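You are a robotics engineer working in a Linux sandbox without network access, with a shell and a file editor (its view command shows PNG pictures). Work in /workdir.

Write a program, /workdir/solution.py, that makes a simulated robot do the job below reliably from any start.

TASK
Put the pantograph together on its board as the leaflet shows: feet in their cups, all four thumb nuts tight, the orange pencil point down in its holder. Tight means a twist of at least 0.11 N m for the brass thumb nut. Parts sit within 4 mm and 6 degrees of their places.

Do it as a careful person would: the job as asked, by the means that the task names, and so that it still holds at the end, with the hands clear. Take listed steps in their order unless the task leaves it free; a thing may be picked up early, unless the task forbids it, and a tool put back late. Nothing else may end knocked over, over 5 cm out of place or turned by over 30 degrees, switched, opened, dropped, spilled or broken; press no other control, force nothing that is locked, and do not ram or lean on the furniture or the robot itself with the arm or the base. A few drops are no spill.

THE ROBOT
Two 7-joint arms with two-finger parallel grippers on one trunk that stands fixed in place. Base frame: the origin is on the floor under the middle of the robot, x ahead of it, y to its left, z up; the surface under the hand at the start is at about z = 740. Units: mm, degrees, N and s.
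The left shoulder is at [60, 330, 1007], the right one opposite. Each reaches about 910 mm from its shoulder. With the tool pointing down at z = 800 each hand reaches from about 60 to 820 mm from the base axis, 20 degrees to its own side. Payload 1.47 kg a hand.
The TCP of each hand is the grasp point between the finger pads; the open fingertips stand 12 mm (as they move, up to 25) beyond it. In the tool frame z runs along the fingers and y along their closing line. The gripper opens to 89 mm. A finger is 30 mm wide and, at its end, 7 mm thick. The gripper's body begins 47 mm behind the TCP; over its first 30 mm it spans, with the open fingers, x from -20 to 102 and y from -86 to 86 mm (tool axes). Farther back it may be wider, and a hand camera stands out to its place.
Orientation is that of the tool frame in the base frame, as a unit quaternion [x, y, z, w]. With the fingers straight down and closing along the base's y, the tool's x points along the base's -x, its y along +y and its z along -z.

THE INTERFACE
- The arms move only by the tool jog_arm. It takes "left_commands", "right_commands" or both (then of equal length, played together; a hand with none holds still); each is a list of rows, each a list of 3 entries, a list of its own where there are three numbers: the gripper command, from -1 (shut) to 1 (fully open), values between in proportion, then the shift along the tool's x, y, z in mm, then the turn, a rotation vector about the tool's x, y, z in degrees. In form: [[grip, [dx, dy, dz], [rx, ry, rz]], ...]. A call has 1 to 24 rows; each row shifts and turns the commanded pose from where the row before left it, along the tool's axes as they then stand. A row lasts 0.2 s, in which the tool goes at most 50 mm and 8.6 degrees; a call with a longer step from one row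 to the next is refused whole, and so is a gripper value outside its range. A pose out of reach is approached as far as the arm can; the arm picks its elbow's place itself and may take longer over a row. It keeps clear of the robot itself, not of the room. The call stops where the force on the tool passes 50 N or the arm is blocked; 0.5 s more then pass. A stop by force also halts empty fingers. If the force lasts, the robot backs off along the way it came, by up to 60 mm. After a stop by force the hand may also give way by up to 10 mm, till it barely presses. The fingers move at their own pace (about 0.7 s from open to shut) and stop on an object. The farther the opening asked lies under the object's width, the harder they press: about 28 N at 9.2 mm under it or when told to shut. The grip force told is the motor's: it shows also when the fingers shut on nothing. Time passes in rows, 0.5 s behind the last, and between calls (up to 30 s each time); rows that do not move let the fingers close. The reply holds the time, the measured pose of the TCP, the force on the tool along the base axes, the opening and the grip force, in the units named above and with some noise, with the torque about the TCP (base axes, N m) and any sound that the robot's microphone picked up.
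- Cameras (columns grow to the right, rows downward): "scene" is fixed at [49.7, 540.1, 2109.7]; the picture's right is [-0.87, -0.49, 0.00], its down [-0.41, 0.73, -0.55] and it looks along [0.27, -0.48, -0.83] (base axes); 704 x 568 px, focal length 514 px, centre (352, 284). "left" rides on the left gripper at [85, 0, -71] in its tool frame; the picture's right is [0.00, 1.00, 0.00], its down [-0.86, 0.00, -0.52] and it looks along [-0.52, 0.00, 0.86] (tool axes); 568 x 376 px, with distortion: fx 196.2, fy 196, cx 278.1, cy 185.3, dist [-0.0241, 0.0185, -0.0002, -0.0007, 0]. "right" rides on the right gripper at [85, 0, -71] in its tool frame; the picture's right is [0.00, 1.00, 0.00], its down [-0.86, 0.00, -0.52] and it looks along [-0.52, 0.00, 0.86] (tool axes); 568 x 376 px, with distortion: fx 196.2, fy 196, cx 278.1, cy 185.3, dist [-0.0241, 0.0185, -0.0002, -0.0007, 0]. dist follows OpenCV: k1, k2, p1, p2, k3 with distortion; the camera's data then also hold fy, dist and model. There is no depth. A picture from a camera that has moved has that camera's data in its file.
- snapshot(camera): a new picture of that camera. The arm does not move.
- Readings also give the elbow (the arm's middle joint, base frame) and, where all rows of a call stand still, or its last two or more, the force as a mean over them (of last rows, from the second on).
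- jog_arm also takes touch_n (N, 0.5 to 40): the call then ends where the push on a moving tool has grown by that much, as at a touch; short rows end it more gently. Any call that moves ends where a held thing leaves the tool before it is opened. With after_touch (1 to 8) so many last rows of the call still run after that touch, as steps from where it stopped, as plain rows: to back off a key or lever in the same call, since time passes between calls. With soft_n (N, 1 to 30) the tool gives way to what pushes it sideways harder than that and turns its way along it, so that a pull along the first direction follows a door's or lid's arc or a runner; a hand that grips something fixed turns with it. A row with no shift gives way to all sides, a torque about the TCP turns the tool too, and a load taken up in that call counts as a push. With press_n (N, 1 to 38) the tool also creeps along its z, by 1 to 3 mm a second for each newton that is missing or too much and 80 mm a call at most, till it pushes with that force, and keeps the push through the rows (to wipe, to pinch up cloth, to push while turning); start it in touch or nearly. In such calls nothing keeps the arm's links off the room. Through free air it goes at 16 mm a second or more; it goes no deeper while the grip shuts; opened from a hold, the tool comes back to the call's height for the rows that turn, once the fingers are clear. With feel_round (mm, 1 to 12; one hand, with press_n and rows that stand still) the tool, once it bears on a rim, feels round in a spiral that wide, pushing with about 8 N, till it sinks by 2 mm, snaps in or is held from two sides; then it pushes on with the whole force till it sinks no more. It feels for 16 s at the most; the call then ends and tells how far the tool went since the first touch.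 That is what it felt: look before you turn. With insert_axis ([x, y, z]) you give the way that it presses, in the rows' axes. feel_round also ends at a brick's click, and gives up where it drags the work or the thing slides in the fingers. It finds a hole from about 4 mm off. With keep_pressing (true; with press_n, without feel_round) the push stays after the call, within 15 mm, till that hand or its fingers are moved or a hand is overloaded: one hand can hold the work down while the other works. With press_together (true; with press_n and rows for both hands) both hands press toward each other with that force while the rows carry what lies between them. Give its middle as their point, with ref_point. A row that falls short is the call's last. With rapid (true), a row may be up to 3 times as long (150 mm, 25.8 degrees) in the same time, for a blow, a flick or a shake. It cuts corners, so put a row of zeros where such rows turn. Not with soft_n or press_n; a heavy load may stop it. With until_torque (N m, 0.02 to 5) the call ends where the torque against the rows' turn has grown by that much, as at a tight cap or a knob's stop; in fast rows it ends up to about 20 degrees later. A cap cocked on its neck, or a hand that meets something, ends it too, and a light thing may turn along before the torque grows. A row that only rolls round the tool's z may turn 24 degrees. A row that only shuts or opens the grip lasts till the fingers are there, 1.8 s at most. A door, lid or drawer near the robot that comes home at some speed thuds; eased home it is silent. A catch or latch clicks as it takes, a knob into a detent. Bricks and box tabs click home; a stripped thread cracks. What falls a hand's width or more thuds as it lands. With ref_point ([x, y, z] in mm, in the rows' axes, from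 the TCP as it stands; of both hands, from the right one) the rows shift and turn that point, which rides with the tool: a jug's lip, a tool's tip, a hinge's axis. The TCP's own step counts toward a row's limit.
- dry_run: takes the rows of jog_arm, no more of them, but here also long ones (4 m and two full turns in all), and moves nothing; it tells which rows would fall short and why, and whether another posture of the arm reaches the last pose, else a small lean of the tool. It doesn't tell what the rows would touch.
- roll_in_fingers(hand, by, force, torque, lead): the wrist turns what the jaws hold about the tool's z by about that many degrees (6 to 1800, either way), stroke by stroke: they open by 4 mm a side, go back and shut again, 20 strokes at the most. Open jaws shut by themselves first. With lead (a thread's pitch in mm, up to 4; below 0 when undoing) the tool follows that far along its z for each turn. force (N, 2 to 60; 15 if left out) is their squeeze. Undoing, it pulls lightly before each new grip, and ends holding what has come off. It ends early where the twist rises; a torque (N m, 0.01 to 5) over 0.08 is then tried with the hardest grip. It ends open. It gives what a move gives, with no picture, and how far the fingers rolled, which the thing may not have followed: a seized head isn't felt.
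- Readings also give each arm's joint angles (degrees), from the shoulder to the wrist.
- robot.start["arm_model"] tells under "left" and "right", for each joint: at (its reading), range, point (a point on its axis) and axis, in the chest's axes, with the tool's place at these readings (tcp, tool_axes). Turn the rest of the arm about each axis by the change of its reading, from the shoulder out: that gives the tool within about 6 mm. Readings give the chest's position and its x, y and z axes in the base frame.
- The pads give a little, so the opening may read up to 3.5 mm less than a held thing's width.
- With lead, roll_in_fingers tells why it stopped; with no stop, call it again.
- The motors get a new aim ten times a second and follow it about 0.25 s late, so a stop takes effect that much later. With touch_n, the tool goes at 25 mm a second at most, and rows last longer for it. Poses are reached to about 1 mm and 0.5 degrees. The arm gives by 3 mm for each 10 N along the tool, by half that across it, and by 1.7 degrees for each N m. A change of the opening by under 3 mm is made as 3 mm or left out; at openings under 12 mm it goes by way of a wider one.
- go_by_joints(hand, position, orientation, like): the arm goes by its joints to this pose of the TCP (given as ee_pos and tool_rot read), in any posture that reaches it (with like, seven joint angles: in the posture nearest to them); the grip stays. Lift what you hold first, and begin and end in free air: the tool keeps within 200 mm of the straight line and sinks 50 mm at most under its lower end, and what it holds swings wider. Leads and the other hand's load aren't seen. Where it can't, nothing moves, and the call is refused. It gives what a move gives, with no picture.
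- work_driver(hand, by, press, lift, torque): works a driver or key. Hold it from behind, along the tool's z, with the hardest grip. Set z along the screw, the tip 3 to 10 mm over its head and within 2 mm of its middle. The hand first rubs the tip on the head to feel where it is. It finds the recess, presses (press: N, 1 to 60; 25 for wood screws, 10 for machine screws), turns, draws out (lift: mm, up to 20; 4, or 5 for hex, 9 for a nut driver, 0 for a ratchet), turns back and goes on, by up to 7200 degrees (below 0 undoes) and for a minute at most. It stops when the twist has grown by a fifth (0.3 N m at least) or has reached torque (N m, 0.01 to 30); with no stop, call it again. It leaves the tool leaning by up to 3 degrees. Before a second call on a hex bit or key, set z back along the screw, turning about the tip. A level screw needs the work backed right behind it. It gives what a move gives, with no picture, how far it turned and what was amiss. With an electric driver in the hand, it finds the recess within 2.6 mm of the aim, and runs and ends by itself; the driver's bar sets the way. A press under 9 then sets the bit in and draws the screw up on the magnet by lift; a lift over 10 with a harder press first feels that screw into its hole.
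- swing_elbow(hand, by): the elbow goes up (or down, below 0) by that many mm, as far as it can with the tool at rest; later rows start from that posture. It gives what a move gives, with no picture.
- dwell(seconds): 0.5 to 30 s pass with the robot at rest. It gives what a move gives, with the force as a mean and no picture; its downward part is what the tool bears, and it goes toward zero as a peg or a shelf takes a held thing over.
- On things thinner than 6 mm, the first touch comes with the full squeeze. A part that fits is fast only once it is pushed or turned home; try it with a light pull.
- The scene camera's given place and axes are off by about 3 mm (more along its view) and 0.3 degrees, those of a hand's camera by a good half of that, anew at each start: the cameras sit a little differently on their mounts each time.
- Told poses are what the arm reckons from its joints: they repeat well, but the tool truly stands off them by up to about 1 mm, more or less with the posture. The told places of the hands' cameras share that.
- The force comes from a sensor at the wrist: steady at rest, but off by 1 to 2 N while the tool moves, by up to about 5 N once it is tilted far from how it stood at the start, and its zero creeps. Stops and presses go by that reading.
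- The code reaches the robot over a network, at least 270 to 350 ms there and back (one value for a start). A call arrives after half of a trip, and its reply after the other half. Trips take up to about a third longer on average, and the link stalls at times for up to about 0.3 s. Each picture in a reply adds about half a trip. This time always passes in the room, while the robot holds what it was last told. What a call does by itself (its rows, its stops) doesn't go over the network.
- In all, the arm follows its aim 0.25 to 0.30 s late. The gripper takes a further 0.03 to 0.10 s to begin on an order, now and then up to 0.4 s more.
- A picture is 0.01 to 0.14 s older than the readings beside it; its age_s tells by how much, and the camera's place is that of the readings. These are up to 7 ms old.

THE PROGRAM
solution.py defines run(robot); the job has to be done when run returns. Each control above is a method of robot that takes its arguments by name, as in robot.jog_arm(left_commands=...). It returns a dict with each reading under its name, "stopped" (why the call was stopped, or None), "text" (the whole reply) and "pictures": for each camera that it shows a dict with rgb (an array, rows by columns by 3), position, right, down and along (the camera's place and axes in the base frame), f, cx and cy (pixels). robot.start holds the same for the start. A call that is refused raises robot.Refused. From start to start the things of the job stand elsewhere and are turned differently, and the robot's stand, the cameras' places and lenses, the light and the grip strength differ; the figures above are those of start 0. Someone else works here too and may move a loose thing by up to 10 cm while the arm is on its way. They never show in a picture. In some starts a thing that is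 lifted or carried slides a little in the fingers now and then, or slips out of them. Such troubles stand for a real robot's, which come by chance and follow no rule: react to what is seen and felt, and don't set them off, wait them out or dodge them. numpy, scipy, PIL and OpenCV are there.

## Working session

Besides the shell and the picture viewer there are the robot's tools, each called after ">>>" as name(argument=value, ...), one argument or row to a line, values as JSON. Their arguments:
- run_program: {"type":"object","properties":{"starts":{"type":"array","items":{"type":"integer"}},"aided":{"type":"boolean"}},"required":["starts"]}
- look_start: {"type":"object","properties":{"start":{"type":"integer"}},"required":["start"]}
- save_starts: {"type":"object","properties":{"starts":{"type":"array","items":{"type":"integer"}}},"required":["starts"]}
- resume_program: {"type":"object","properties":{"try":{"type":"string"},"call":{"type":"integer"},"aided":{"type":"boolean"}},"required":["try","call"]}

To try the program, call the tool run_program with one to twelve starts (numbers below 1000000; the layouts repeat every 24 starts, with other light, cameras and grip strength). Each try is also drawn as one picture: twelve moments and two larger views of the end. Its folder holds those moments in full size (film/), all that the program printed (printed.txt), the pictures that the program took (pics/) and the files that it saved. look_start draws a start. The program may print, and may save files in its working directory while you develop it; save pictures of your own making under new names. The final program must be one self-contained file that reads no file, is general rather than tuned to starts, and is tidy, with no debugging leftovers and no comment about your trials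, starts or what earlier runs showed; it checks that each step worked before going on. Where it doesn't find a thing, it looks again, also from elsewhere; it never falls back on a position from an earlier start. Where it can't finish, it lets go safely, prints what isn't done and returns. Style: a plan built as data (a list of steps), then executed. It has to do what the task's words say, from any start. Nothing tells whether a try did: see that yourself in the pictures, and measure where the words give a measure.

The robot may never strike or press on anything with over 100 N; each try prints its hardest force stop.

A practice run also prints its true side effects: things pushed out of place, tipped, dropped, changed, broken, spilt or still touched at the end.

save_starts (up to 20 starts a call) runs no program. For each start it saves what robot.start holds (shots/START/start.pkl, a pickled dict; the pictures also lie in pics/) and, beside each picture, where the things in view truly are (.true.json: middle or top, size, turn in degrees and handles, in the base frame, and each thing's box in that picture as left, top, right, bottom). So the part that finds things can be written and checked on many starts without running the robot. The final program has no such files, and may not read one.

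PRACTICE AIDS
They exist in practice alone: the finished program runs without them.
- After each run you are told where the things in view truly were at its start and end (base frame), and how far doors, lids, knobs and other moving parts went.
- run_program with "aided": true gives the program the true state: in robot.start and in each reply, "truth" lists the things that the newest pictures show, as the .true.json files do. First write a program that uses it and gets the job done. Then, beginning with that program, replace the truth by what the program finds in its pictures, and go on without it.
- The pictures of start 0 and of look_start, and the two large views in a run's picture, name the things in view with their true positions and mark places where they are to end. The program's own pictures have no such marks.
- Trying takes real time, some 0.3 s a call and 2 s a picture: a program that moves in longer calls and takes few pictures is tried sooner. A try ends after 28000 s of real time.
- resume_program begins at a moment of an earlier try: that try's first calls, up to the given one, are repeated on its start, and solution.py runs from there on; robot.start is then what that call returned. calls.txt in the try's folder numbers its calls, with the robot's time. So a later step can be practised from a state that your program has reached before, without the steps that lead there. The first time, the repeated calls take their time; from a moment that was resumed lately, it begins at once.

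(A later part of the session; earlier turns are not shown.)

```bash
cd /workdir && cat src/70_nuts.py src/80_pencil.py src/90_plan.py dbg.py
```

```text
# ---------------------------------------------------------------- the nuts

PITCH, NUT_WIDTH = 1.0, 23.6
NUT_HOME, THREAD_START, STUD_TOUCH = 19.0, 25.4, 31.0
SNUG, TIGHT, ENOUGH = 0.09, 0.15, 0.2
GIVE = 0.25


def on_stud(bar, x, height):
    """The pose of a nut over the stud at `x`, that high above the middle of the bar."""
    return Pose(bar([x, 0.0, 0.0]) + UP * height)


def start_nut(bench, kind, x, doubt):
    grips = GRIPS[NUT]
    place = on_stud(bench.where(kind), x, THREAD_START)
    thing = bench.fitted[kind, x] = bench.loose_nut(place.p, [nut for key, nut in bench.fitted.items() if key != (kind, x)], doubt)
    arm, number, held, tool = bench.fetch_for(thing, place, doubt)
    way = Pose(R=(tool @ grips.tools[number].inverse()).R)
    views = []
    for aside in (-26.0, 26.0):
        bench.carry(arm, thing, held, place.shifted(tool.R[:, 1] * aside + UP * 24.0) @ way)
        views.append(arm.look())
    held = bench.in_hand(arm, thing, held, views)
    shift = bench.board_shift([view.without([Thing(NUT, view.tool @ held)]) for view in views]) or Pose()
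    note("shift", shift(place.p) - place.p)
    tool = Pose(shift(place.p), way.R) @ held.inverse()
    arm.move(tool.raised(24.0))
    if not arm.insert(tool, STUD_TOUCH - THREAD_START, 1.2):
        raise Trouble("the nut does not go onto its stud")
    thing.pose = arm.tool @ held
    bench.let_go(arm, grips.openings[number])


def nut_on_stud(bench, kind, x, look, highest=THREAD_START + 3.0):
    """Whether pictures show the nut on its stud, no higher than that."""
    thing = bench.fitted[kind, x]
    views = bench.inspect(on_stud(bench.where(kind), x, NUT_HOME).p, NUT_LOOKS[look])
    views = [view.without([nut for nut in bench.nuts if nut is not thing]) for view in views]
    guesses = [on_stud(bench.where(kind), x, height) for height in (NUT_HOME, THREAD_START, STUD_TOUCH)]
    pose, share = best_fit(NUT, guesses, views, (2, 2, 3, 0, 0, 0))
    miss = pose.p - on_stud(bench.where(kind), x, 0.0).p
    note("nut_on_stud", kind.name, x, share, miss)
    if share < 0.35 or np.linalg.norm(miss[:2]) > 4.0 or not NUT_HOME - 2.5 < miss[2] < highest:
        return False
    thing.pose = pose
    bench.seated.add(thing)
    return True


def nut_down(bench, kind, x, look):
    return nut_on_stud(bench, kind, x, look, NUT_HOME + 2.5)


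def best_stroke(bench, thing, home, doubt):
    """The longest easy turn of a hand round a nut: the hand, the grip's number, the nut's first yaw and the angle."""
    grips, relief, step = GRIPS[NUT], bench.relief(thing), 8.0
    among = np.flatnonzero(grips.tools.R[:, 2, 2] < -0.5)
    prices = grips.prices[among] + 5.0 * abs(grips.tools.R[among, 0, 2]) + (grips.tools[among].inverse().p[:, 0] / 6.0) ** 2
    prices += doubt * bench.chance.random(len(among))
    best = (np.inf,)
    for side in SHOULDER:
        yaws = bearing(home.p - SHOULDER[side]) + np.arange(144.0, -145.0, -step)
        tools = stack([flat(*home.p, yaw) for yaw in yaws])[:, None] @ grips.tools[among]
        worst = awkwardness(side, tools, grips.openings[among], relief, 24.0) + prices
        for count in range(1, len(yaws)):
            worst = np.maximum(worst[:-1], worst[1:])
            first, grip = np.unravel_index(worst.argmin(), worst.shape)
            best = min(best, (worst.min() + 700.0 / (count * step), side, among[grip], yaws[first], count * step))
    if not np.isfinite(best[0]) or best[-1] < 32.0:
        raise Trouble("no hand can turn the nut")
    return best[1:]


def screw_path(arm, held, angle, step):
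    """Tool poses that turn the nut that far clockwise, following its thread."""
    return [arm.aim @ held @ flat(0.0, 0.0, -PITCH * part / 360.0, -part) @ held.inverse()
            for part in np.linspace(0.0, angle, math.ceil(abs(angle) / step) + 1)[1:]]


def twist_on(arm, held):
    """The torque on the tool about the nut's axis."""
    return (arm.torque - np.cross(arm.tool.R @ held.p / 1000.0, arm.force))[2]


def idle_twist(arm, held):
    total = 0.0
    for _ in range(2):
        arm.rest()
        total += twist_on(arm, held)
    return total / 2.0


def draw_tight(arm, held, span, opening):
    """Turns the nut on in small steps while its twist grows, and lets go of it; gives the highest twist."""
    zero, highest = idle_twist(arm, held), 0.0
    arm.grip(0.0)
    for turned in np.arange(4.0, min(span, 60.0), 4.0):
        arm.follow(screw_path(arm, held, 4.0, 4.0))
        twist = twist_on(arm, held) - zero
        note("  twist", turned, twist, arm.force, arm.opening)
        highest = max(highest, twist)
        if twist > ENOUGH or twist < highest - 0.06 > SNUG or turned > 20.0 and highest < 0.06:
            break
    arm.grip(opening)
    return highest + zero - idle_twist(arm, held)


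def stroke(arm, held, span, step, opening):
    """Turns the nut once by the span; gives whether it ran freely, and its side forces at the start and at the end."""
    idle = arm.force
    if abs(arm.grip(0.0) - NUT_WIDTH) > 2.0:
        raise Trouble("the fingers did not close on the nut as they should")
    across = arm.tool.R[:, 1]
    early = across * (across @ (arm.force - idle))
    a = (arm.tool @ held).p; t = twist_on(arm, held)
    free = arm.follow(screw_path(arm, held, span, step), until_torque=SNUG)
    loaded = arm.force
    note("turn", arm.opening, a, (arm.tool @ held).p, early, twist_on(arm, held) - t, free, arm.joints.round())
    arm.grip(opening)
    return free, early * [1, 1, 0], (loaded - arm.force) * [1, 1, 0]


def tighten_nut(bench, kind, x, doubt):
    """Runs the nut down stroke by stroke. Side forces would walk the board away, so each stroke's path gives in to them."""
    thing, grips = bench.fitted[kind, x], GRIPS[NUT]
    home = Pose((*thing.pose.p[:2], bench.where(kind).p[2] + NUT_HOME))
    side, number, yaw, span = best_stroke(bench, thing, home, doubt)
    note("stroke", side, grips.tools[number].inverse(), yaw, span)
    arm, held, opening = bench.arm(side), grips.tools[number].inverse(), grips.openings[number]
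    high = thing.pose.p[2] - home.p[2]
    thing.pose = flat(*thing.pose.p, yaw)
    bench.reach(arm, thing, Pose(-high * UP) @ grips.tools[number], opening, bench.look_from(side, thing.pose.p, NUT_LOOKS[0][::2]), [])
    first, leverage = arm.aim, np.linalg.pinv(np.eye(3) - turn(-span * UP))
    for left in np.arange(high / PITCH * 360.0, -900.0, -span):
        free, early, late = stroke(arm, held, span, 8.0 if left > span + 200.0 else 4.0, opening)
        note("  late", late, held.p)
        if free:
            first = first.shifted(GIVE * early)
            held = held.shifted(first.R.T @ leverage @ (GIVE * (late - early)))
        arm.swing_back(first, held)
        if not free:
            twist = draw_tight(arm, held, span, opening)
            note("tight", twist, left)
            if twist > TIGHT:
                return bench.let_go(arm, opening)
            arm.swing_back(first, held)
    raise Trouble("the nut does not get tight")


# ---------------------------------------------------------------- the pencil

HOLDER_DEPTH = 40.0


def in_holder(blue):
    """The pencil's pose with its point on the board, in the blue bar's holder."""
    return Pose((*blue([110.0, 0.0, 0.0])[:2], BOARD_TOP))


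def seat_pencil(bench, doubt):
    thing, grips = bench.parts[PENCIL], GRIPS[PENCIL]
    place = in_holder(bench.where(BLUE))
    arm, number, held, tool = bench.fetch_for(thing, place, doubt)
    way = Pose(R=(tool @ grips.tools[number].inverse()).R)
    views = []
    for aside in (-26.0, 26.0):
        bench.carry(arm, thing, held, place.shifted(tool.R[:, 1] * aside + UP * (HOLDER_DEPTH + 14.0)) @ way)
        views.append(arm.look())
    held = bench.in_hand(arm, thing, held, views)
    place = in_holder(sighted(bench, bench.parts[BLUE], views, lambda view: [Thing(PENCIL, view.tool @ held)]))
    tool = place @ way @ held.inverse()
    arm.move(tool.raised(HOLDER_DEPTH + 14.0))
    if not arm.insert(tool, HOLDER_DEPTH, 2.5):
        raise Trouble("the pencil does not go into its holder")
    thing.pose = arm.tool @ held
    bench.let_go(arm, grips.openings[number])


def pencil_seated(bench, look):
    views = bench.inspect(in_holder(bench.where(BLUE))(70.0 * UP), BAR_LOOKS[look])
    thing, place = bench.parts[PENCIL], in_holder(bench.where(BLUE))
    holder = Thing(HOLDER, place)
    pose, share = best_fit(PENCIL, [place, place.raised(10.0)], [view.without([holder]) for view in views], (2, 2, 4, 2, 2, 0))
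    note("pencil_seated", share, pose.p - place.p, pose)
    if share > 0.4:
        thing.pose = pose
    return share > 0.4 and np.linalg.norm(pose(20.0 * UP) - place(20.0 * UP)) < 4.0 and pose.tilt < 6.0


# ---------------------------------------------------------------- the plan

Step = collections.namedtuple("Step", "words action check what")
STUDS = (("the red bar's middle stud", RED, 0.0), ("the red bar's end stud", RED, 110.0),
         ("the green bar's tracer stud", GREEN, -55.0), ("the green bar's foot stud", GREEN, 55.0))
ATTEMPTS = 7

PLAN = [Step("find the board and the parts", Bench.survey, Bench.surveyed, ())]
PLAN += [Step(f"set the {kind.name} in its place", seat_bar, bar_seated, (kind,)) for kind in (RED, GREEN, BLUE, YELLOW)]
for words, *stud in STUDS:
    PLAN += [Step(f"set a nut on {words}", start_nut, nut_on_stud, stud),
             Step(f"tighten the nut on {words}", tighten_nut, nut_down, stud)]
PLAN += [Step("set the pencil in its holder", seat_pencil, pencil_seated, ())]


def carry_out(robot, bench, step):
    """Tries a step until a look, or a second one from elsewhere, shows it done; gives what is wrong, if anything."""
    wrong = None
    for attempt in range(ATTEMPTS):
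        try:
            if wrong:
                bench.recover()
            step.action(bench, *step.what, 1.5 * attempt)
            if any(step.check(bench, *step.what, look) for look in range(2)):
                return None
            wrong = "the pictures do not show it done"
        except (Trouble, robot.Refused) as trouble:
            wrong = str(trouble)
        note("RETRY", step.words, wrong)
    return wrong


def run(robot):
    bench = Bench(robot)
    for number, step in enumerate(PLAN):
        wrong = carry_out(robot, bench, step)
        if wrong:
            print(f"Could not {step.words}: {wrong}.")
            print("Not done: " + "; ".join(later.words for later in PLAN[number:]) + ".")
            break
    else:
        print("The pantograph is put together.")
    try:
        bench.recover()
        for side in SHOULDER:
            bench.park(side)
    except (Trouble, robot.Refused) as trouble:
        print(f"The hands are not at rest: {trouble}.")


import time, pickle, traceback
np.set_printoptions(precision=2, suppress=True, linewidth=250)
LOG = open('log.txt', 'a', buffering=1); T0 = time.time(); STATE = dict(calls=0, clock=0, pics=2)
def short(x):
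    if isinstance(x, Pose): return f'<{x.p.round(1)} y{x.yaw:.1f} t{x.tilt:.1f}>' if x.p.ndim == 1 else '<poses>'
    if isinstance(x, (float, np.floating)): return f'{x:.2f}'
    if isinstance(x, (tuple, list)): return '(' + ' '.join(map(short, x)) + ')' if len(x) < 7 else '[..]'
    if isinstance(x, Thing): return x.kind.name
    if isinstance(x, Kind): return x.name
    if isinstance(x, Arm): return x.side
    if isinstance(x, np.ndarray): return str(x) if x.size < 13 else '[.]'
    return str(x) if isinstance(x, (str, int, bool, type(None), np.integer, np.bool_, np.str_)) else '.'
def note(*a): print(f'[{time.time()-T0:.0f}s c{STATE["calls"]} p{STATE["pics"]}]', *map(short, a), file=LOG)
def traced(owner, name, args=True):
    f = getattr(owner, name) if owner else globals()[name]
    def g(*a, **k):
        try: r = f(*a, **k)
        except Trouble as e: note(name, 'TROUBLE', str(e)); raise
        note(name, *(a[1 if owner else 0:] if args else ()), '->', r); return r
    setattr(owner, name, g) if owner else globals().__setitem__(name, g)
_read = Arm.read
def read(self, reply):
    _read(self, reply); STATE['clock'] = reply.get('clock')
    if reply.get('stopped') and 'touch' not in str(reply['stopped']): note('STOP', self.side, reply['stopped'][:200])
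    if 'sound' in reply['text'].lower() or 'heard' in reply['text'].lower(): note('SOUND', [l for l in reply['text'].splitlines() if 'sound' in l.lower() or 'heard' in l.lower()])
    if abs(self.joints[4]) > 100 or self.joints[5] < 3 or abs(self.joints[6]) > 170: note('JOINTS', self.side, self.joints.round())
    print(STATE['calls'], self.side[0], self.tool.p.round(), angles_of(self.tool.R).round(), 'J', self.joints.round(), 'E', np.round(reply[self.side + '_elbow']), 'P', np.round(posture(self.side, self.tool)), 'w', self.opening, 'F', self.force, self.torque, file=JLOG)
JLOG = open('joints.txt', 'a', buffering=1)
Arm.read = read
VIEWS = []
_look = Arm.look
def look(self):
    v = _look(self); STATE['pics'] += 1; v.n = STATE['pics']
    VIEWS.append(dict(n=v.n, side=self.side, tool=(self.tool.p, self.tool.R), opening=self.opening, mount=(self.mount.p, self.mount.R))); pickle.dump(VIEWS, open('views.pkl', 'wb')); return v
Arm.look = look
FITS = []
_fit = fit
def fit(kind, pose, views, slack, *a, **k):
    r = _fit(kind, pose, views, slack, *a, **k)
    import sys
    who = sys._getframe(1).f_code.co_name
    if who not in ('best_fit', '<listcomp>', 'find_board', 'find_trays'):
        note('  fit', who, kind, [v.n for v in views][:6], 's', r[1], r[0], 'd', (pose.inverse() @ r[0]).p, turn_of(pose.R.T @ r[0].R))
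    return r
class Counting:
    def __init__(self, robot): self._r = robot
    def __getattr__(self, n):
        f = getattr(self._r, n)
        if n in ('start', 'Refused'): return f
        def g(*a, **k):
            STATE['calls'] += 1; return f(*a, **k)
        return g
for n in ('pick', 'in_hand', 'put_down', 'locate'): traced(Bench, n)
traced(Grips, 'relay', False)
for n in ('find_bar', 'find_pencil', 'find_nut', 'nut_spots'): traced(None, n)
def P_(p): return None if p is None else (p.p, p.R)
def save(bench, name='state'):
    pickle.dump(dict(parts={k.name: P_(t.pose) for k, t in bench.parts.items()}, board=P_(bench.board.pose), trays=[P_(t.pose) for t in bench.trays],
        nuts=[P_(t.pose) for t in bench.nuts], backdrop=bench.backdrop, mounts={s: P_(a.mount) for s, a in bench.arms.items()}, calls=STATE['calls'],
        parked=set(bench.parked), seated=[t in bench.seated for t in [*bench.parts.values(),*bench.nuts]], fitted={(k.name,x):bench.nuts.index(n) for (k,x),n in bench.fitted.items()}, asked={s: a.asked for s, a in bench.arms.items()}), open(name + '.pkl', 'wb')); note('SAVED', name)
def load(robot, path):
    import glob, zlib, base64
    st = pickle.loads(zlib.decompress(base64.b64decode(path))); bench = Bench(robot); Q = lambda p: None if p is None else Pose(*p)
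    for k, t in bench.parts.items(): t.pose = Q(st['parts'][k.name])
    bench.board.pose = Q(st['board']); bench.trays = [Thing(k, Q(p)) for k, p in zip((STAND_TRAY, RACK_TRAY), st['trays'])]
    bench.nuts = [Thing(NUT, Q(p)) for p in st['nuts']]; bench.backdrop = st['backdrop']; bench.parked = st.get('parked', set())
    bench.fitted = {({k.name: k for k in bench.parts}[k], x): bench.nuts[i] for (k, x), i in st.get('fitted', {}).items()}
    bench.seated |= {t for t, s in zip([*bench.parts.values(),*bench.nuts], st.get('seated', [1,1,1,1])) if s}
    for s, a in bench.arms.items(): a.mount = Q(st['mounts'][s]); a.asked = st.get('asked', {}).get(s, 89.0)
    return bench
def guarded(f):
    def run(robot):
        try: f(Counting(robot))
        except Exception as e: print(repr(e)[:200]); print(traceback.format_exc(), file=LOG)
    return run
```

```bash
cd /workdir && cat src/15_shapes.py src/35_plan.py
```

```text
# ---------------------------------------------------------------- shapes

def ring(radius, z, x=0.0, count=32):
    angle = np.arange(count) * 2 * np.pi / count
    return np.stack([x + radius * np.cos(angle), radius * np.sin(angle), np.full(count, float(z))], 1)


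def lathe(*profile, x=0.0):
    return np.vstack([ring(radius, z, x) for radius, z in profile])


def box(xs, ys, zs):
    return np.array([[x, y, z] for x in xs for y in ys for z in zs], float)


def skin(spans, spacing):
    """Points all over the faces of a box."""
    points = box(*(np.linspace(low, high, math.ceil((high - low) / spacing) + 1) for low, high in spans))
    return points[np.any(np.isclose(points, np.min(spans, 1)) | np.isclose(points, np.max(spans, 1)), 1)]


def slab(half):
    """A bar's body: 20 wide, 6 thick, with rounded corners and bevelled edges."""
    corner = ring(1.0, 0.0)
    middles = np.sign(corner + [1e-6, 1e-6, 0.0]) * [half - 8.5, 1.5, 0.0]
    return np.vstack([middles + corner * r + UP * z for r, z in ((7.7, -3), (8.5, -2.2), (8.5, 2.2), (7.7, 3))])


class Piece:
    """A convex piece of a thing, or a round hole in it, and the tone that sets it off in a picture."""

    def __init__(self, points, tone, hole=False):
        self.points, self.tone, self.hole = np.asarray(points, float), tone, hole
        self.low, self.high = self.points[:, 2].min(), self.points[:, 2].max()


def stud(x):
    return Piece(lathe((2.9, 3), (2.9, 20.2), (2.2, 21), x=x), "other")


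def foot(x):
    return Piece(lathe((6.5, -3), (10, -13), (10, -16), (9, -17), x=x), "black")


def bore(x, radius=3.5, top=3.0):
    return Piece(ring(radius, top, x), "other", hole=True)


def cup(x, y, inner, outer):
    at = np.array([x, y, 0.0])
    return [Piece(lathe((outer, 0), (outer, 3)) + at, "black"),
            Piece(lathe((inner, 3), (inner, 0)) + at, "white", hole=True)]


class Kind:
    """What a thing looks like: pieces to fit it by, and further ones that only take up room."""

    def __init__(self, name, fitted, others=(), half=0.0):
        self.name, self.fitted, self.half, self.tone = name, list(fitted), half, fitted[0].tone
        self.solids = [piece for piece in self.fitted + list(others) if not piece.hole]
        self.corners = np.vstack([piece.points for piece in self.solids])
        self.points = np.vstack([skin(np.stack([piece.points.min(0), piece.points.max(0)], 1), 12.0) for piece in self.solids])


PIVOT = np.array([-165.0, -62.0, 0.0])
RISING, FALLING = 110.0 * heading(48.0), 110.0 * heading(-48.0)
RED_JOINT, APEX = PIVOT + RISING, PIVOT + 2 * RISING
TRACER, BLUE_JOINT = RED_JOINT + FALLING, APEX + FALLING
BOARD_TOP, TRAY_TOP = TABLE + 12.0, TABLE + 9.0

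RED = Kind("red bar", [Piece(slab(122), "red"), bore(-110), stud(0), stud(110), foot(0), foot(110)], half=122)
GREEN = Kind("green bar", [Piece(slab(67), "green"), stud(-55), stud(55), foot(55)],
             [Piece(lathe((4, -3), (4, -17), x=-55), "other")], 67)
BLUE = Kind("blue bar", [Piece(slab(122), "blue"), bore(-110), bore(0), Piece(lathe((8, 3), (8, 17), x=110), "black"),
                         Piece(lathe((8, -3), (8, -23), x=110), "black")], half=122)
YELLOW = Kind("yellow bar", [Piece(slab(67), "yellow"), bore(-55), bore(55)], half=67)
NUT = Kind("thumb nut", [Piece(lathe((11.5, 6), (12, 5.5), (12, -5.5), (11.5, -6)), "brass"),
                         Piece(lathe((7, -6), (7, -10)), "brass"), bore(0, 3.3, 6), bore(0, 3.3, -10)])
PENCIL = Kind("pencil", [Piece(lathe((5, 105), (5, 16)), "reddish")], [Piece(lathe((5, 16), (0.5, 0)), "other")])
HOLDER = Kind("pencil holder", [Piece(lathe((8, 0), (8, 40)), "black")])
SHEET = Kind("board's plate", [Piece(box((-190, 190), (-125, 125), (-12, 0)), "white")])
BOARD = Kind("board", cup(*TRACER[:2], 4.6, 8.2) + cup(*APEX[:2], 10.6, 14.2) + cup(*BLUE_JOINT[:2], 10.6, 14.2)
             + [Piece(lathe((12, 0), (12, 14)) + PIVOT, "black"), Piece(lathe((3, 14), (3, 28), (2, 29)) + PIVOT, "black")],
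             [SHEET.fitted[0]])
PLANK = Piece(box((-140, 140), (-90, 90), (-9, 0)), "wood")
SOCKET = Kind("pencil stand", [Piece(box((-11, 11), (49, 71), (0, 42)), "wood")])
STAND_TRAY = Kind("side board", [PLANK], SOCKET.solids)
RACK_TRAY = Kind("side board", [PLANK],
                 [Piece(box((x - 5, x + 5), (y - 17, y + 17), (0, 21)), "wood") for x, y in ((-72, 60), (72, 60), (-38, 0), (38, 0))]
                 + [Piece(lathe((3, 0), (3, 7)) + [x, -60, 0], "other") for x in (-90, -30, 30, 90)])


class Thing:
    """A thing of the job and where it was last seen."""

    def __init__(self, kind, pose=None):
        self.kind, self.pose = kind, pose


def finger_tip(opening):
    """How far the fingertips stand beyond the TCP at this opening."""
    return float(np.interp(opening, [0, 10, 24, 32, 50, 70, 89], [24.5, 25, 25.1, 24.7, 22.9, 19, 12.3]))


def finger_boxes(opening):
    """Pad, backing and knuckle of the finger on the tool's +y side, each as its x, y and z spans."""
    y, tip = opening / 2.0, finger_tip(opening)
    return [((-15, 15), (y, y + 7), (tip - 40, tip)),
            ((-10, 10), (y + 7, y + 14), (tip - 40, tip - 10)),
            ((-15, 15), (y, y + 18), (-47, tip - 38))]


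def hand_boxes(opening):
    """The whole hand as boxes in the tool frame: first the six of the fingers, then the rest."""
    y, tip = opening / 2.0, finger_tip(opening)
    one_side = finger_boxes(opening) + [((-9, 9), (y, min(y + 51, 89)), (-90, tip - 54))]
    return [(xs, (sign * ys[0], sign * ys[1])[::sign], zs) for xs, ys, zs in one_side for sign in (1, -1)] + [
        ((-24, 24), (-53, 53), (-80, -45)), ((-38, 38), (-53, 53), (-150, -80)), ((-45, 45), (-45, 57), (-290, -150)),
        ((-55, -20), (-18, 18), (-120, -78)), ((70, 113), (-22, 22), (-102, -62)), ((38, 88), (-10, 10), (-128, -88))]


@functools.lru_cache(None)
def hand_points(opening):
    """Points on the fingers, and points on the rest of the hand."""
    boxes = hand_boxes(opening)
    return np.vstack([skin(spans, 6.0) for spans in boxes[:6]]), np.vstack([skin(spans, 15.0) for spans in boxes[6:]])


def inside(points, boxes, margin):
    """For each set of points, whether any of them lies in one of the boxes."""
    hit = np.zeros(points.shape[:-2], bool)
    for spans in np.array(boxes, float):
        hit |= np.all((points > spans[:, 0] - margin) & (points < spans[:, 1] + margin), -1).any(-1)
    return hit


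# ---------------------------------------------------------------- choosing grips

class Relief:
    """The heights of everything on the table: as they are, grown sideways by three margins, and shrunk."""

    ORIGIN, STEP = FIELD[0, 0], 1.5

    def __init__(self, things, backdrop):
        self.top = cv2.resize(backdrop, None, fx=CELL / self.STEP, fy=CELL / self.STEP)
        solids = [thing.pose(piece.points) for thing in things for piece in thing.kind.solids]
        for points in sorted(solids, key=lambda points: points[:, 2].max()):
            hull = cv2.convexHull(np.round((points[:, :2] - self.ORIGIN) / self.STEP * 8).astype(np.int32))
            cv2.fillConvexPoly(self.top, hull, float(points[:, 2].max()), shift=3)
        self.tight, self.easy, self.wide = (cv2.dilate(self.top, disc(size)) for size in (3, 9, 21))
        self.firm = cv2.erode(self.top, disc(13))

    def height(self, points, layer):
        cells = np.rint((points[..., :2] - self.ORIGIN) / self.STEP).astype(int)
        return layer[np.clip(cells[..., 1], 0, layer.shape[0] - 1), np.clip(cells[..., 0], 0, layer.shape[1] - 1)]

    def gap(self, poses, points, layer):
        """For each pose, how far the lowest of the points it carries stands above that layer."""
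        gaps = [np.zeros(0)]
        for first in range(0, len(poses.p), 200):
            placed = poses[first:first + 200](points)
            gaps.append(np.min(placed[..., 2] - self.height(placed, layer), -1))
        return np.concatenate(gaps)

    def crowding(self, tools, opening):
        """How tight it is for a hand to come down to each of these poses; infinite where it cannot."""
        cost = np.zeros(len(tools.p))
        fingers, rest = hand_points(round(opening))
        for points, layer, need, price in ((fingers, self.tight, 1.2, np.inf), (rest, self.easy, 4.0, np.inf),
                                           (fingers, self.easy, 1.2, 2.0), (rest, self.wide, 12.0, 1.5)):
            left = np.isfinite(cost)
            cost[left] += np.where(self.gap(tools[left], points, layer) < need, price, 0.0)
        return cost


def awkwardness(side, tools, openings, relief=None, lift=35.0):
    """The cost of working at each of these tool poses; without a relief, that of the reach alone."""
    cost = np.where(tools.R[..., 2, 2] < -0.3, 1.5 * (1.0 + tools.R[..., 2, 2]), np.inf)
    for height, share in ((0.0, 1.0), (lift, 0.3)):
        left = np.isfinite(cost)
        cost[left] += share * strain(side, tools[left].raised(height))
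    for opening in np.unique(openings) if relief else ():
        left = np.isfinite(cost) & (openings == opening)
        cost[left] += relief.crowding(tools[left], opening)
    return cost


class Grips:
    """The ways of holding a kind of thing, as tool poses in its frame, and of putting it down for a new grip.

    `twins` are the turns about its z that leave it looking the same. Each of `rests` holds the turn
    in which it is let go, the turn in which it then comes to lie, and a price. `lift` takes it out of its seat.
    """

    def __init__(self, kind, ways, twins, play, rests, lift=24.0):
        tools, widths, prices = zip(*ways)
        tools, widths = stack(tools), np.array(widths, float)
        fits = ~inside(tools.inverse()(kind.points), hand_boxes(widths.max() + play)[6:], 3.0)
        self.tools, self.widths, self.prices = tools[fits], widths[fits], np.array(prices)[fits]
        self.family = np.unique(np.round(self.tools.R.reshape(-1, 9), 2) + 0.0, axis=0, return_inverse=True)[1].ravel()
        self.kind, self.openings, self.rests, self.lift = kind, self.widths + play, rests, lift
        self.twins = stack([spun(UP * angle) for angle in twins])

    def costs(self, side, pose, relief, among=slice(None)):
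        """For each grip its least cost on the thing lying so, and the tool pose that gives it."""
        tools = (pose @ self.twins)[:, None] @ self.tools[among]
        cost = awkwardness(side, tools, self.openings[among], relief, self.lift + 11.0)
        best = cost.argmin(0), np.arange(cost.shape[1])
        return cost[best], tools[best]

    def shortlist(self, cost):
        """The cheapest possible grip of each slant."""
        order = np.argsort(cost)[:np.isfinite(cost).sum()]
        return order[np.unique(self.family[order], return_index=True)[1]]

    def lying(self, places, vector):
        """The thing turned so and resting on each of these places."""
        R = turn(vector)
        middle = R @ (self.kind.corners.max(0) + self.kind.corners.min(0)) / 2.0
        return places @ Pose((-middle[0], -middle[1], -(self.kind.corners @ R[2]).min()), R)

    def free_places(self, relief, vector):
        """Level places with room for the thing to lie in that turn, and a price for being near an edge."""
        spots = np.array(list(itertools.product(np.arange(530.0, 860.0, 12.0), np.arange(-420.0, 481.0, 20.0), [0.0])))
        spots[:, 2] = relief.height(spots, relief.top)
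        spots = spots[(spots[:, 2] > TABLE - 0.1) & (spots[:, 2] < BOARD_TOP + 0.1)]
        yaws = stack([spun(UP * yaw) for yaw in range(0, 360, 10)])
        places = Pose(np.repeat(spots, len(yaws.p), 0), np.tile(yaws.R, (len(spots), 1, 1)))
        body = self.lying(Pose(), vector)(self.kind.corners)
        footing = body[body[:, 2] < 1.5] * [1, 1, 0]
        footing = footing[np.unique(np.argmax(footing @ ring(1.0, 0.0, count=8).T, 0))]
        for layer in (relief.firm, relief.easy):
            places = places[np.all(abs(relief.height(places(footing), layer) - places.p[:, 2:]) < 0.5, 1)]
        places = places[relief.gap(places, self.lying(Pose(), vector)(self.kind.points), relief.easy) > -3.0]
        around = ring(26.0, 0.0, count=8)[:, None] + footing
        return places, 2.0 * np.mean(abs(relief.height(places(around.reshape(-1, 3)), relief.top) - places.p[:, 2:]) > 0.5, 1)

    def cheapest(self, costs, poses, relief):
        """For each pose of the thing: the least cost with one of the grips priced in `costs`, its hand and its number."""
        best = np.full(len(poses.p), np.inf), np.full(len(poses.p), "right"), np.zeros(len(poses.p), int)
        for side, cost in costs.items():
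            some = self.shortlist(cost)
            if len(some):
                total = cost[some] + awkwardness(side, poses[:, None] @ self.tools[some], self.openings[some], relief)
                better = total.min(1) < best[0]
                for old, new in zip(best, (total.min(1), np.full(len(better), side), some[total.argmin(1)])):
                    old[better] = new[better]
        return best

    def relay(self, relief, picks, wanted):
        """The best place to put the thing down on the way: cost, hand, grip and the pose to let go in."""
        best = (np.inf, None, None, None)
        for released, settled, price in self.rests:
            if price >= best[0]:
                continue
            tools = self.lying(Pose(), released) @ self.tools
            clear = tools(box((-15, 15), (0,), (finger_tip(22.0),)))[..., 2].min(1) > 1.3
            puts = {side: np.where(clear & (tools.R[:, 2, 2] < -0.3), cost + self.prices, np.inf) for side, cost in picks.items()}
            if not any(np.isfinite(cost).any() for cost in puts.values()):
                continue
            tools = self.lying(Pose(), settled) @ self.tools
            clear = tools(box((-15, 15), (0,), (finger_tip(22.0),)))[..., 2].min(1) > 1.3
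            takes = {side: np.where(clear, cost, np.inf) for side, cost in wanted.items()}
            places, total = self.free_places(relief, settled)
            edges = total + np.linalg.norm(places.p - [640.0, 0.0, TABLE], axis=1) / 300.0
            for keep, detail in ((1500, None), (60, relief)):
                chosen = np.argsort(total if detail else edges)[:keep]
                places, edges = places[chosen], edges[chosen]
                first, sides, grips = self.cheapest(puts, self.lying(places, released), detail)
                twins = self.twins[::max(1, len(self.twins.p) // 4)]
                second = np.min([self.cheapest(takes, self.lying(places, settled) @ twins[k], detail)[0] for k in range(len(twins.p))], 0)
                total = price + edges + first + np.minimum(second, 60.0)
            if len(total) and total.min() < best[0]:
                k = total.argmin()
                best = (total[k], str(sides[k]), grips[k], self.lying(places[k], released))
        return best


def pinch(point, R, across, deep):
    """The tool pose that has a point that far across its pads and that far behind the fingertips."""
    return Pose(point - R @ [across, 0.0, finger_tip(22.0) - deep], R)


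def bar_grips(kind, best_place, bulges, pitch=0.0):
    ways = []
    for place, way, lean in itertools.product(np.arange(24.0 - kind.half, kind.half - 23.0, 8.0), (0, 180), range(-20, 56, 5)):
        R, slant = attitude(way, lean), math.radians(abs(lean))
        for roll, width, depth in ((0, 20, 9), (0, 20, 5), (0, 20, 1.5), (180, 20, 9), (180, 20, 2), (90, 6, 6), (-90, 6, 6)):
            covered = min(30.0, (depth + 2.0) * 2.0 / max(math.sin(2.0 * slant), 0.01))
            if covered > (6.0 if kind is YELLOW else 12.0) and all(abs(place - x) > 30.0 for x in bulges) and (roll == 0 or lean % 10 == 0):
                tip = np.array([place, 0.0, 15.0 * math.sin(slant) - depth])
                price = ((place - best_place) / 55.0) ** 2 + (30.0 - covered) / 12.0 + 2.0 * (depth < 3) + ((lean - 15) / 35.0) ** 2
                ways.append((spun([roll, 0, 0]) @ pinch(tip, R, 0.0, 0.0), width, price))
    upright = (0.0, pitch, 0.0)
    rests = [(upright, upright, 0.0)] + [((roll, pitch, 0.0), upright, abs(roll) / 3.0) for roll in (18, -18, 24, -24)]
    rests += [((roll * 1.25, 0.0, 0.0), (roll, 0.0, 0.0), 10.0) for roll in (100, -100)]
    return Grips(kind, ways, (0, 180) if kind is YELLOW else (0,), 14.0, rests)


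def pencil_grips():
    ways = [(pinch(UP * height, attitude(0, lean), 0.0, deep), 10, (lean / 50.0) ** 2 + 1.0 + (92.0 - height) / 30.0 - deep / 12.0)
            for height, lean, deep in itertools.product((92, 75, 60), range(-110, 111, 10), (12, 7, 3))]
    ways += [(pinch(UP * height, attitude(0, lean), math.copysign(across, lean), 2.5), 10, 3.0 + (lean / 50.0) ** 2)
             for height, lean, across in itertools.product((88, 70), range(-70, 71, 10), (8.0, 12.0))]
    return Grips(PENCIL, ways, range(0, 360, 15), 14.0, [((0, way, 0), (0, way, 0), 0.0) for way in (90, -90)], 48.0)


def nut_grips():
    ways = []
    for lean, across, deep in itertools.product(range(-180, 180, 5), (-11, -8, -4, 0, 4, 8, 11), (2, 4.5, 7, 10)):
        tool = pinch(np.zeros(3), attitude(0, lean), across, deep)
        line = tool.inverse()(np.linspace(-5.5, 5.5, 12)[:, None] * UP)
        covered = np.mean((abs(line[:, 0]) < 14.0) & (line[:, 2] < finger_tip(24.0) - 1.0))
        if covered > 0.55:
            ways.append((tool, 24, 5.0 * (1.0 - covered) + (across / 12.0) ** 2 + 2.0 / deep))
    rests = [((0, tilt, 0), (0, 0, 0), (tilt / 10.0) ** 2) for tilt in (0, 10, -10, 20, -20)]
    rests += [((0, tilt * 1.1, 0), (0, tilt, 0), 10.0) for tilt in (90, -90)]
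    return Grips(NUT, ways, range(0, 360, 15), 10.0, rests)


GRIPS = {RED: bar_grips(RED, 0.0, (0, 110)), GREEN: bar_grips(GREEN, 0.0, (55,)), BLUE: bar_grips(BLUE, -45.0, (110,), -4.9),
         YELLOW: bar_grips(YELLOW, 0.0, ()), PENCIL: pencil_grips(), NUT: nut_grips()}
```

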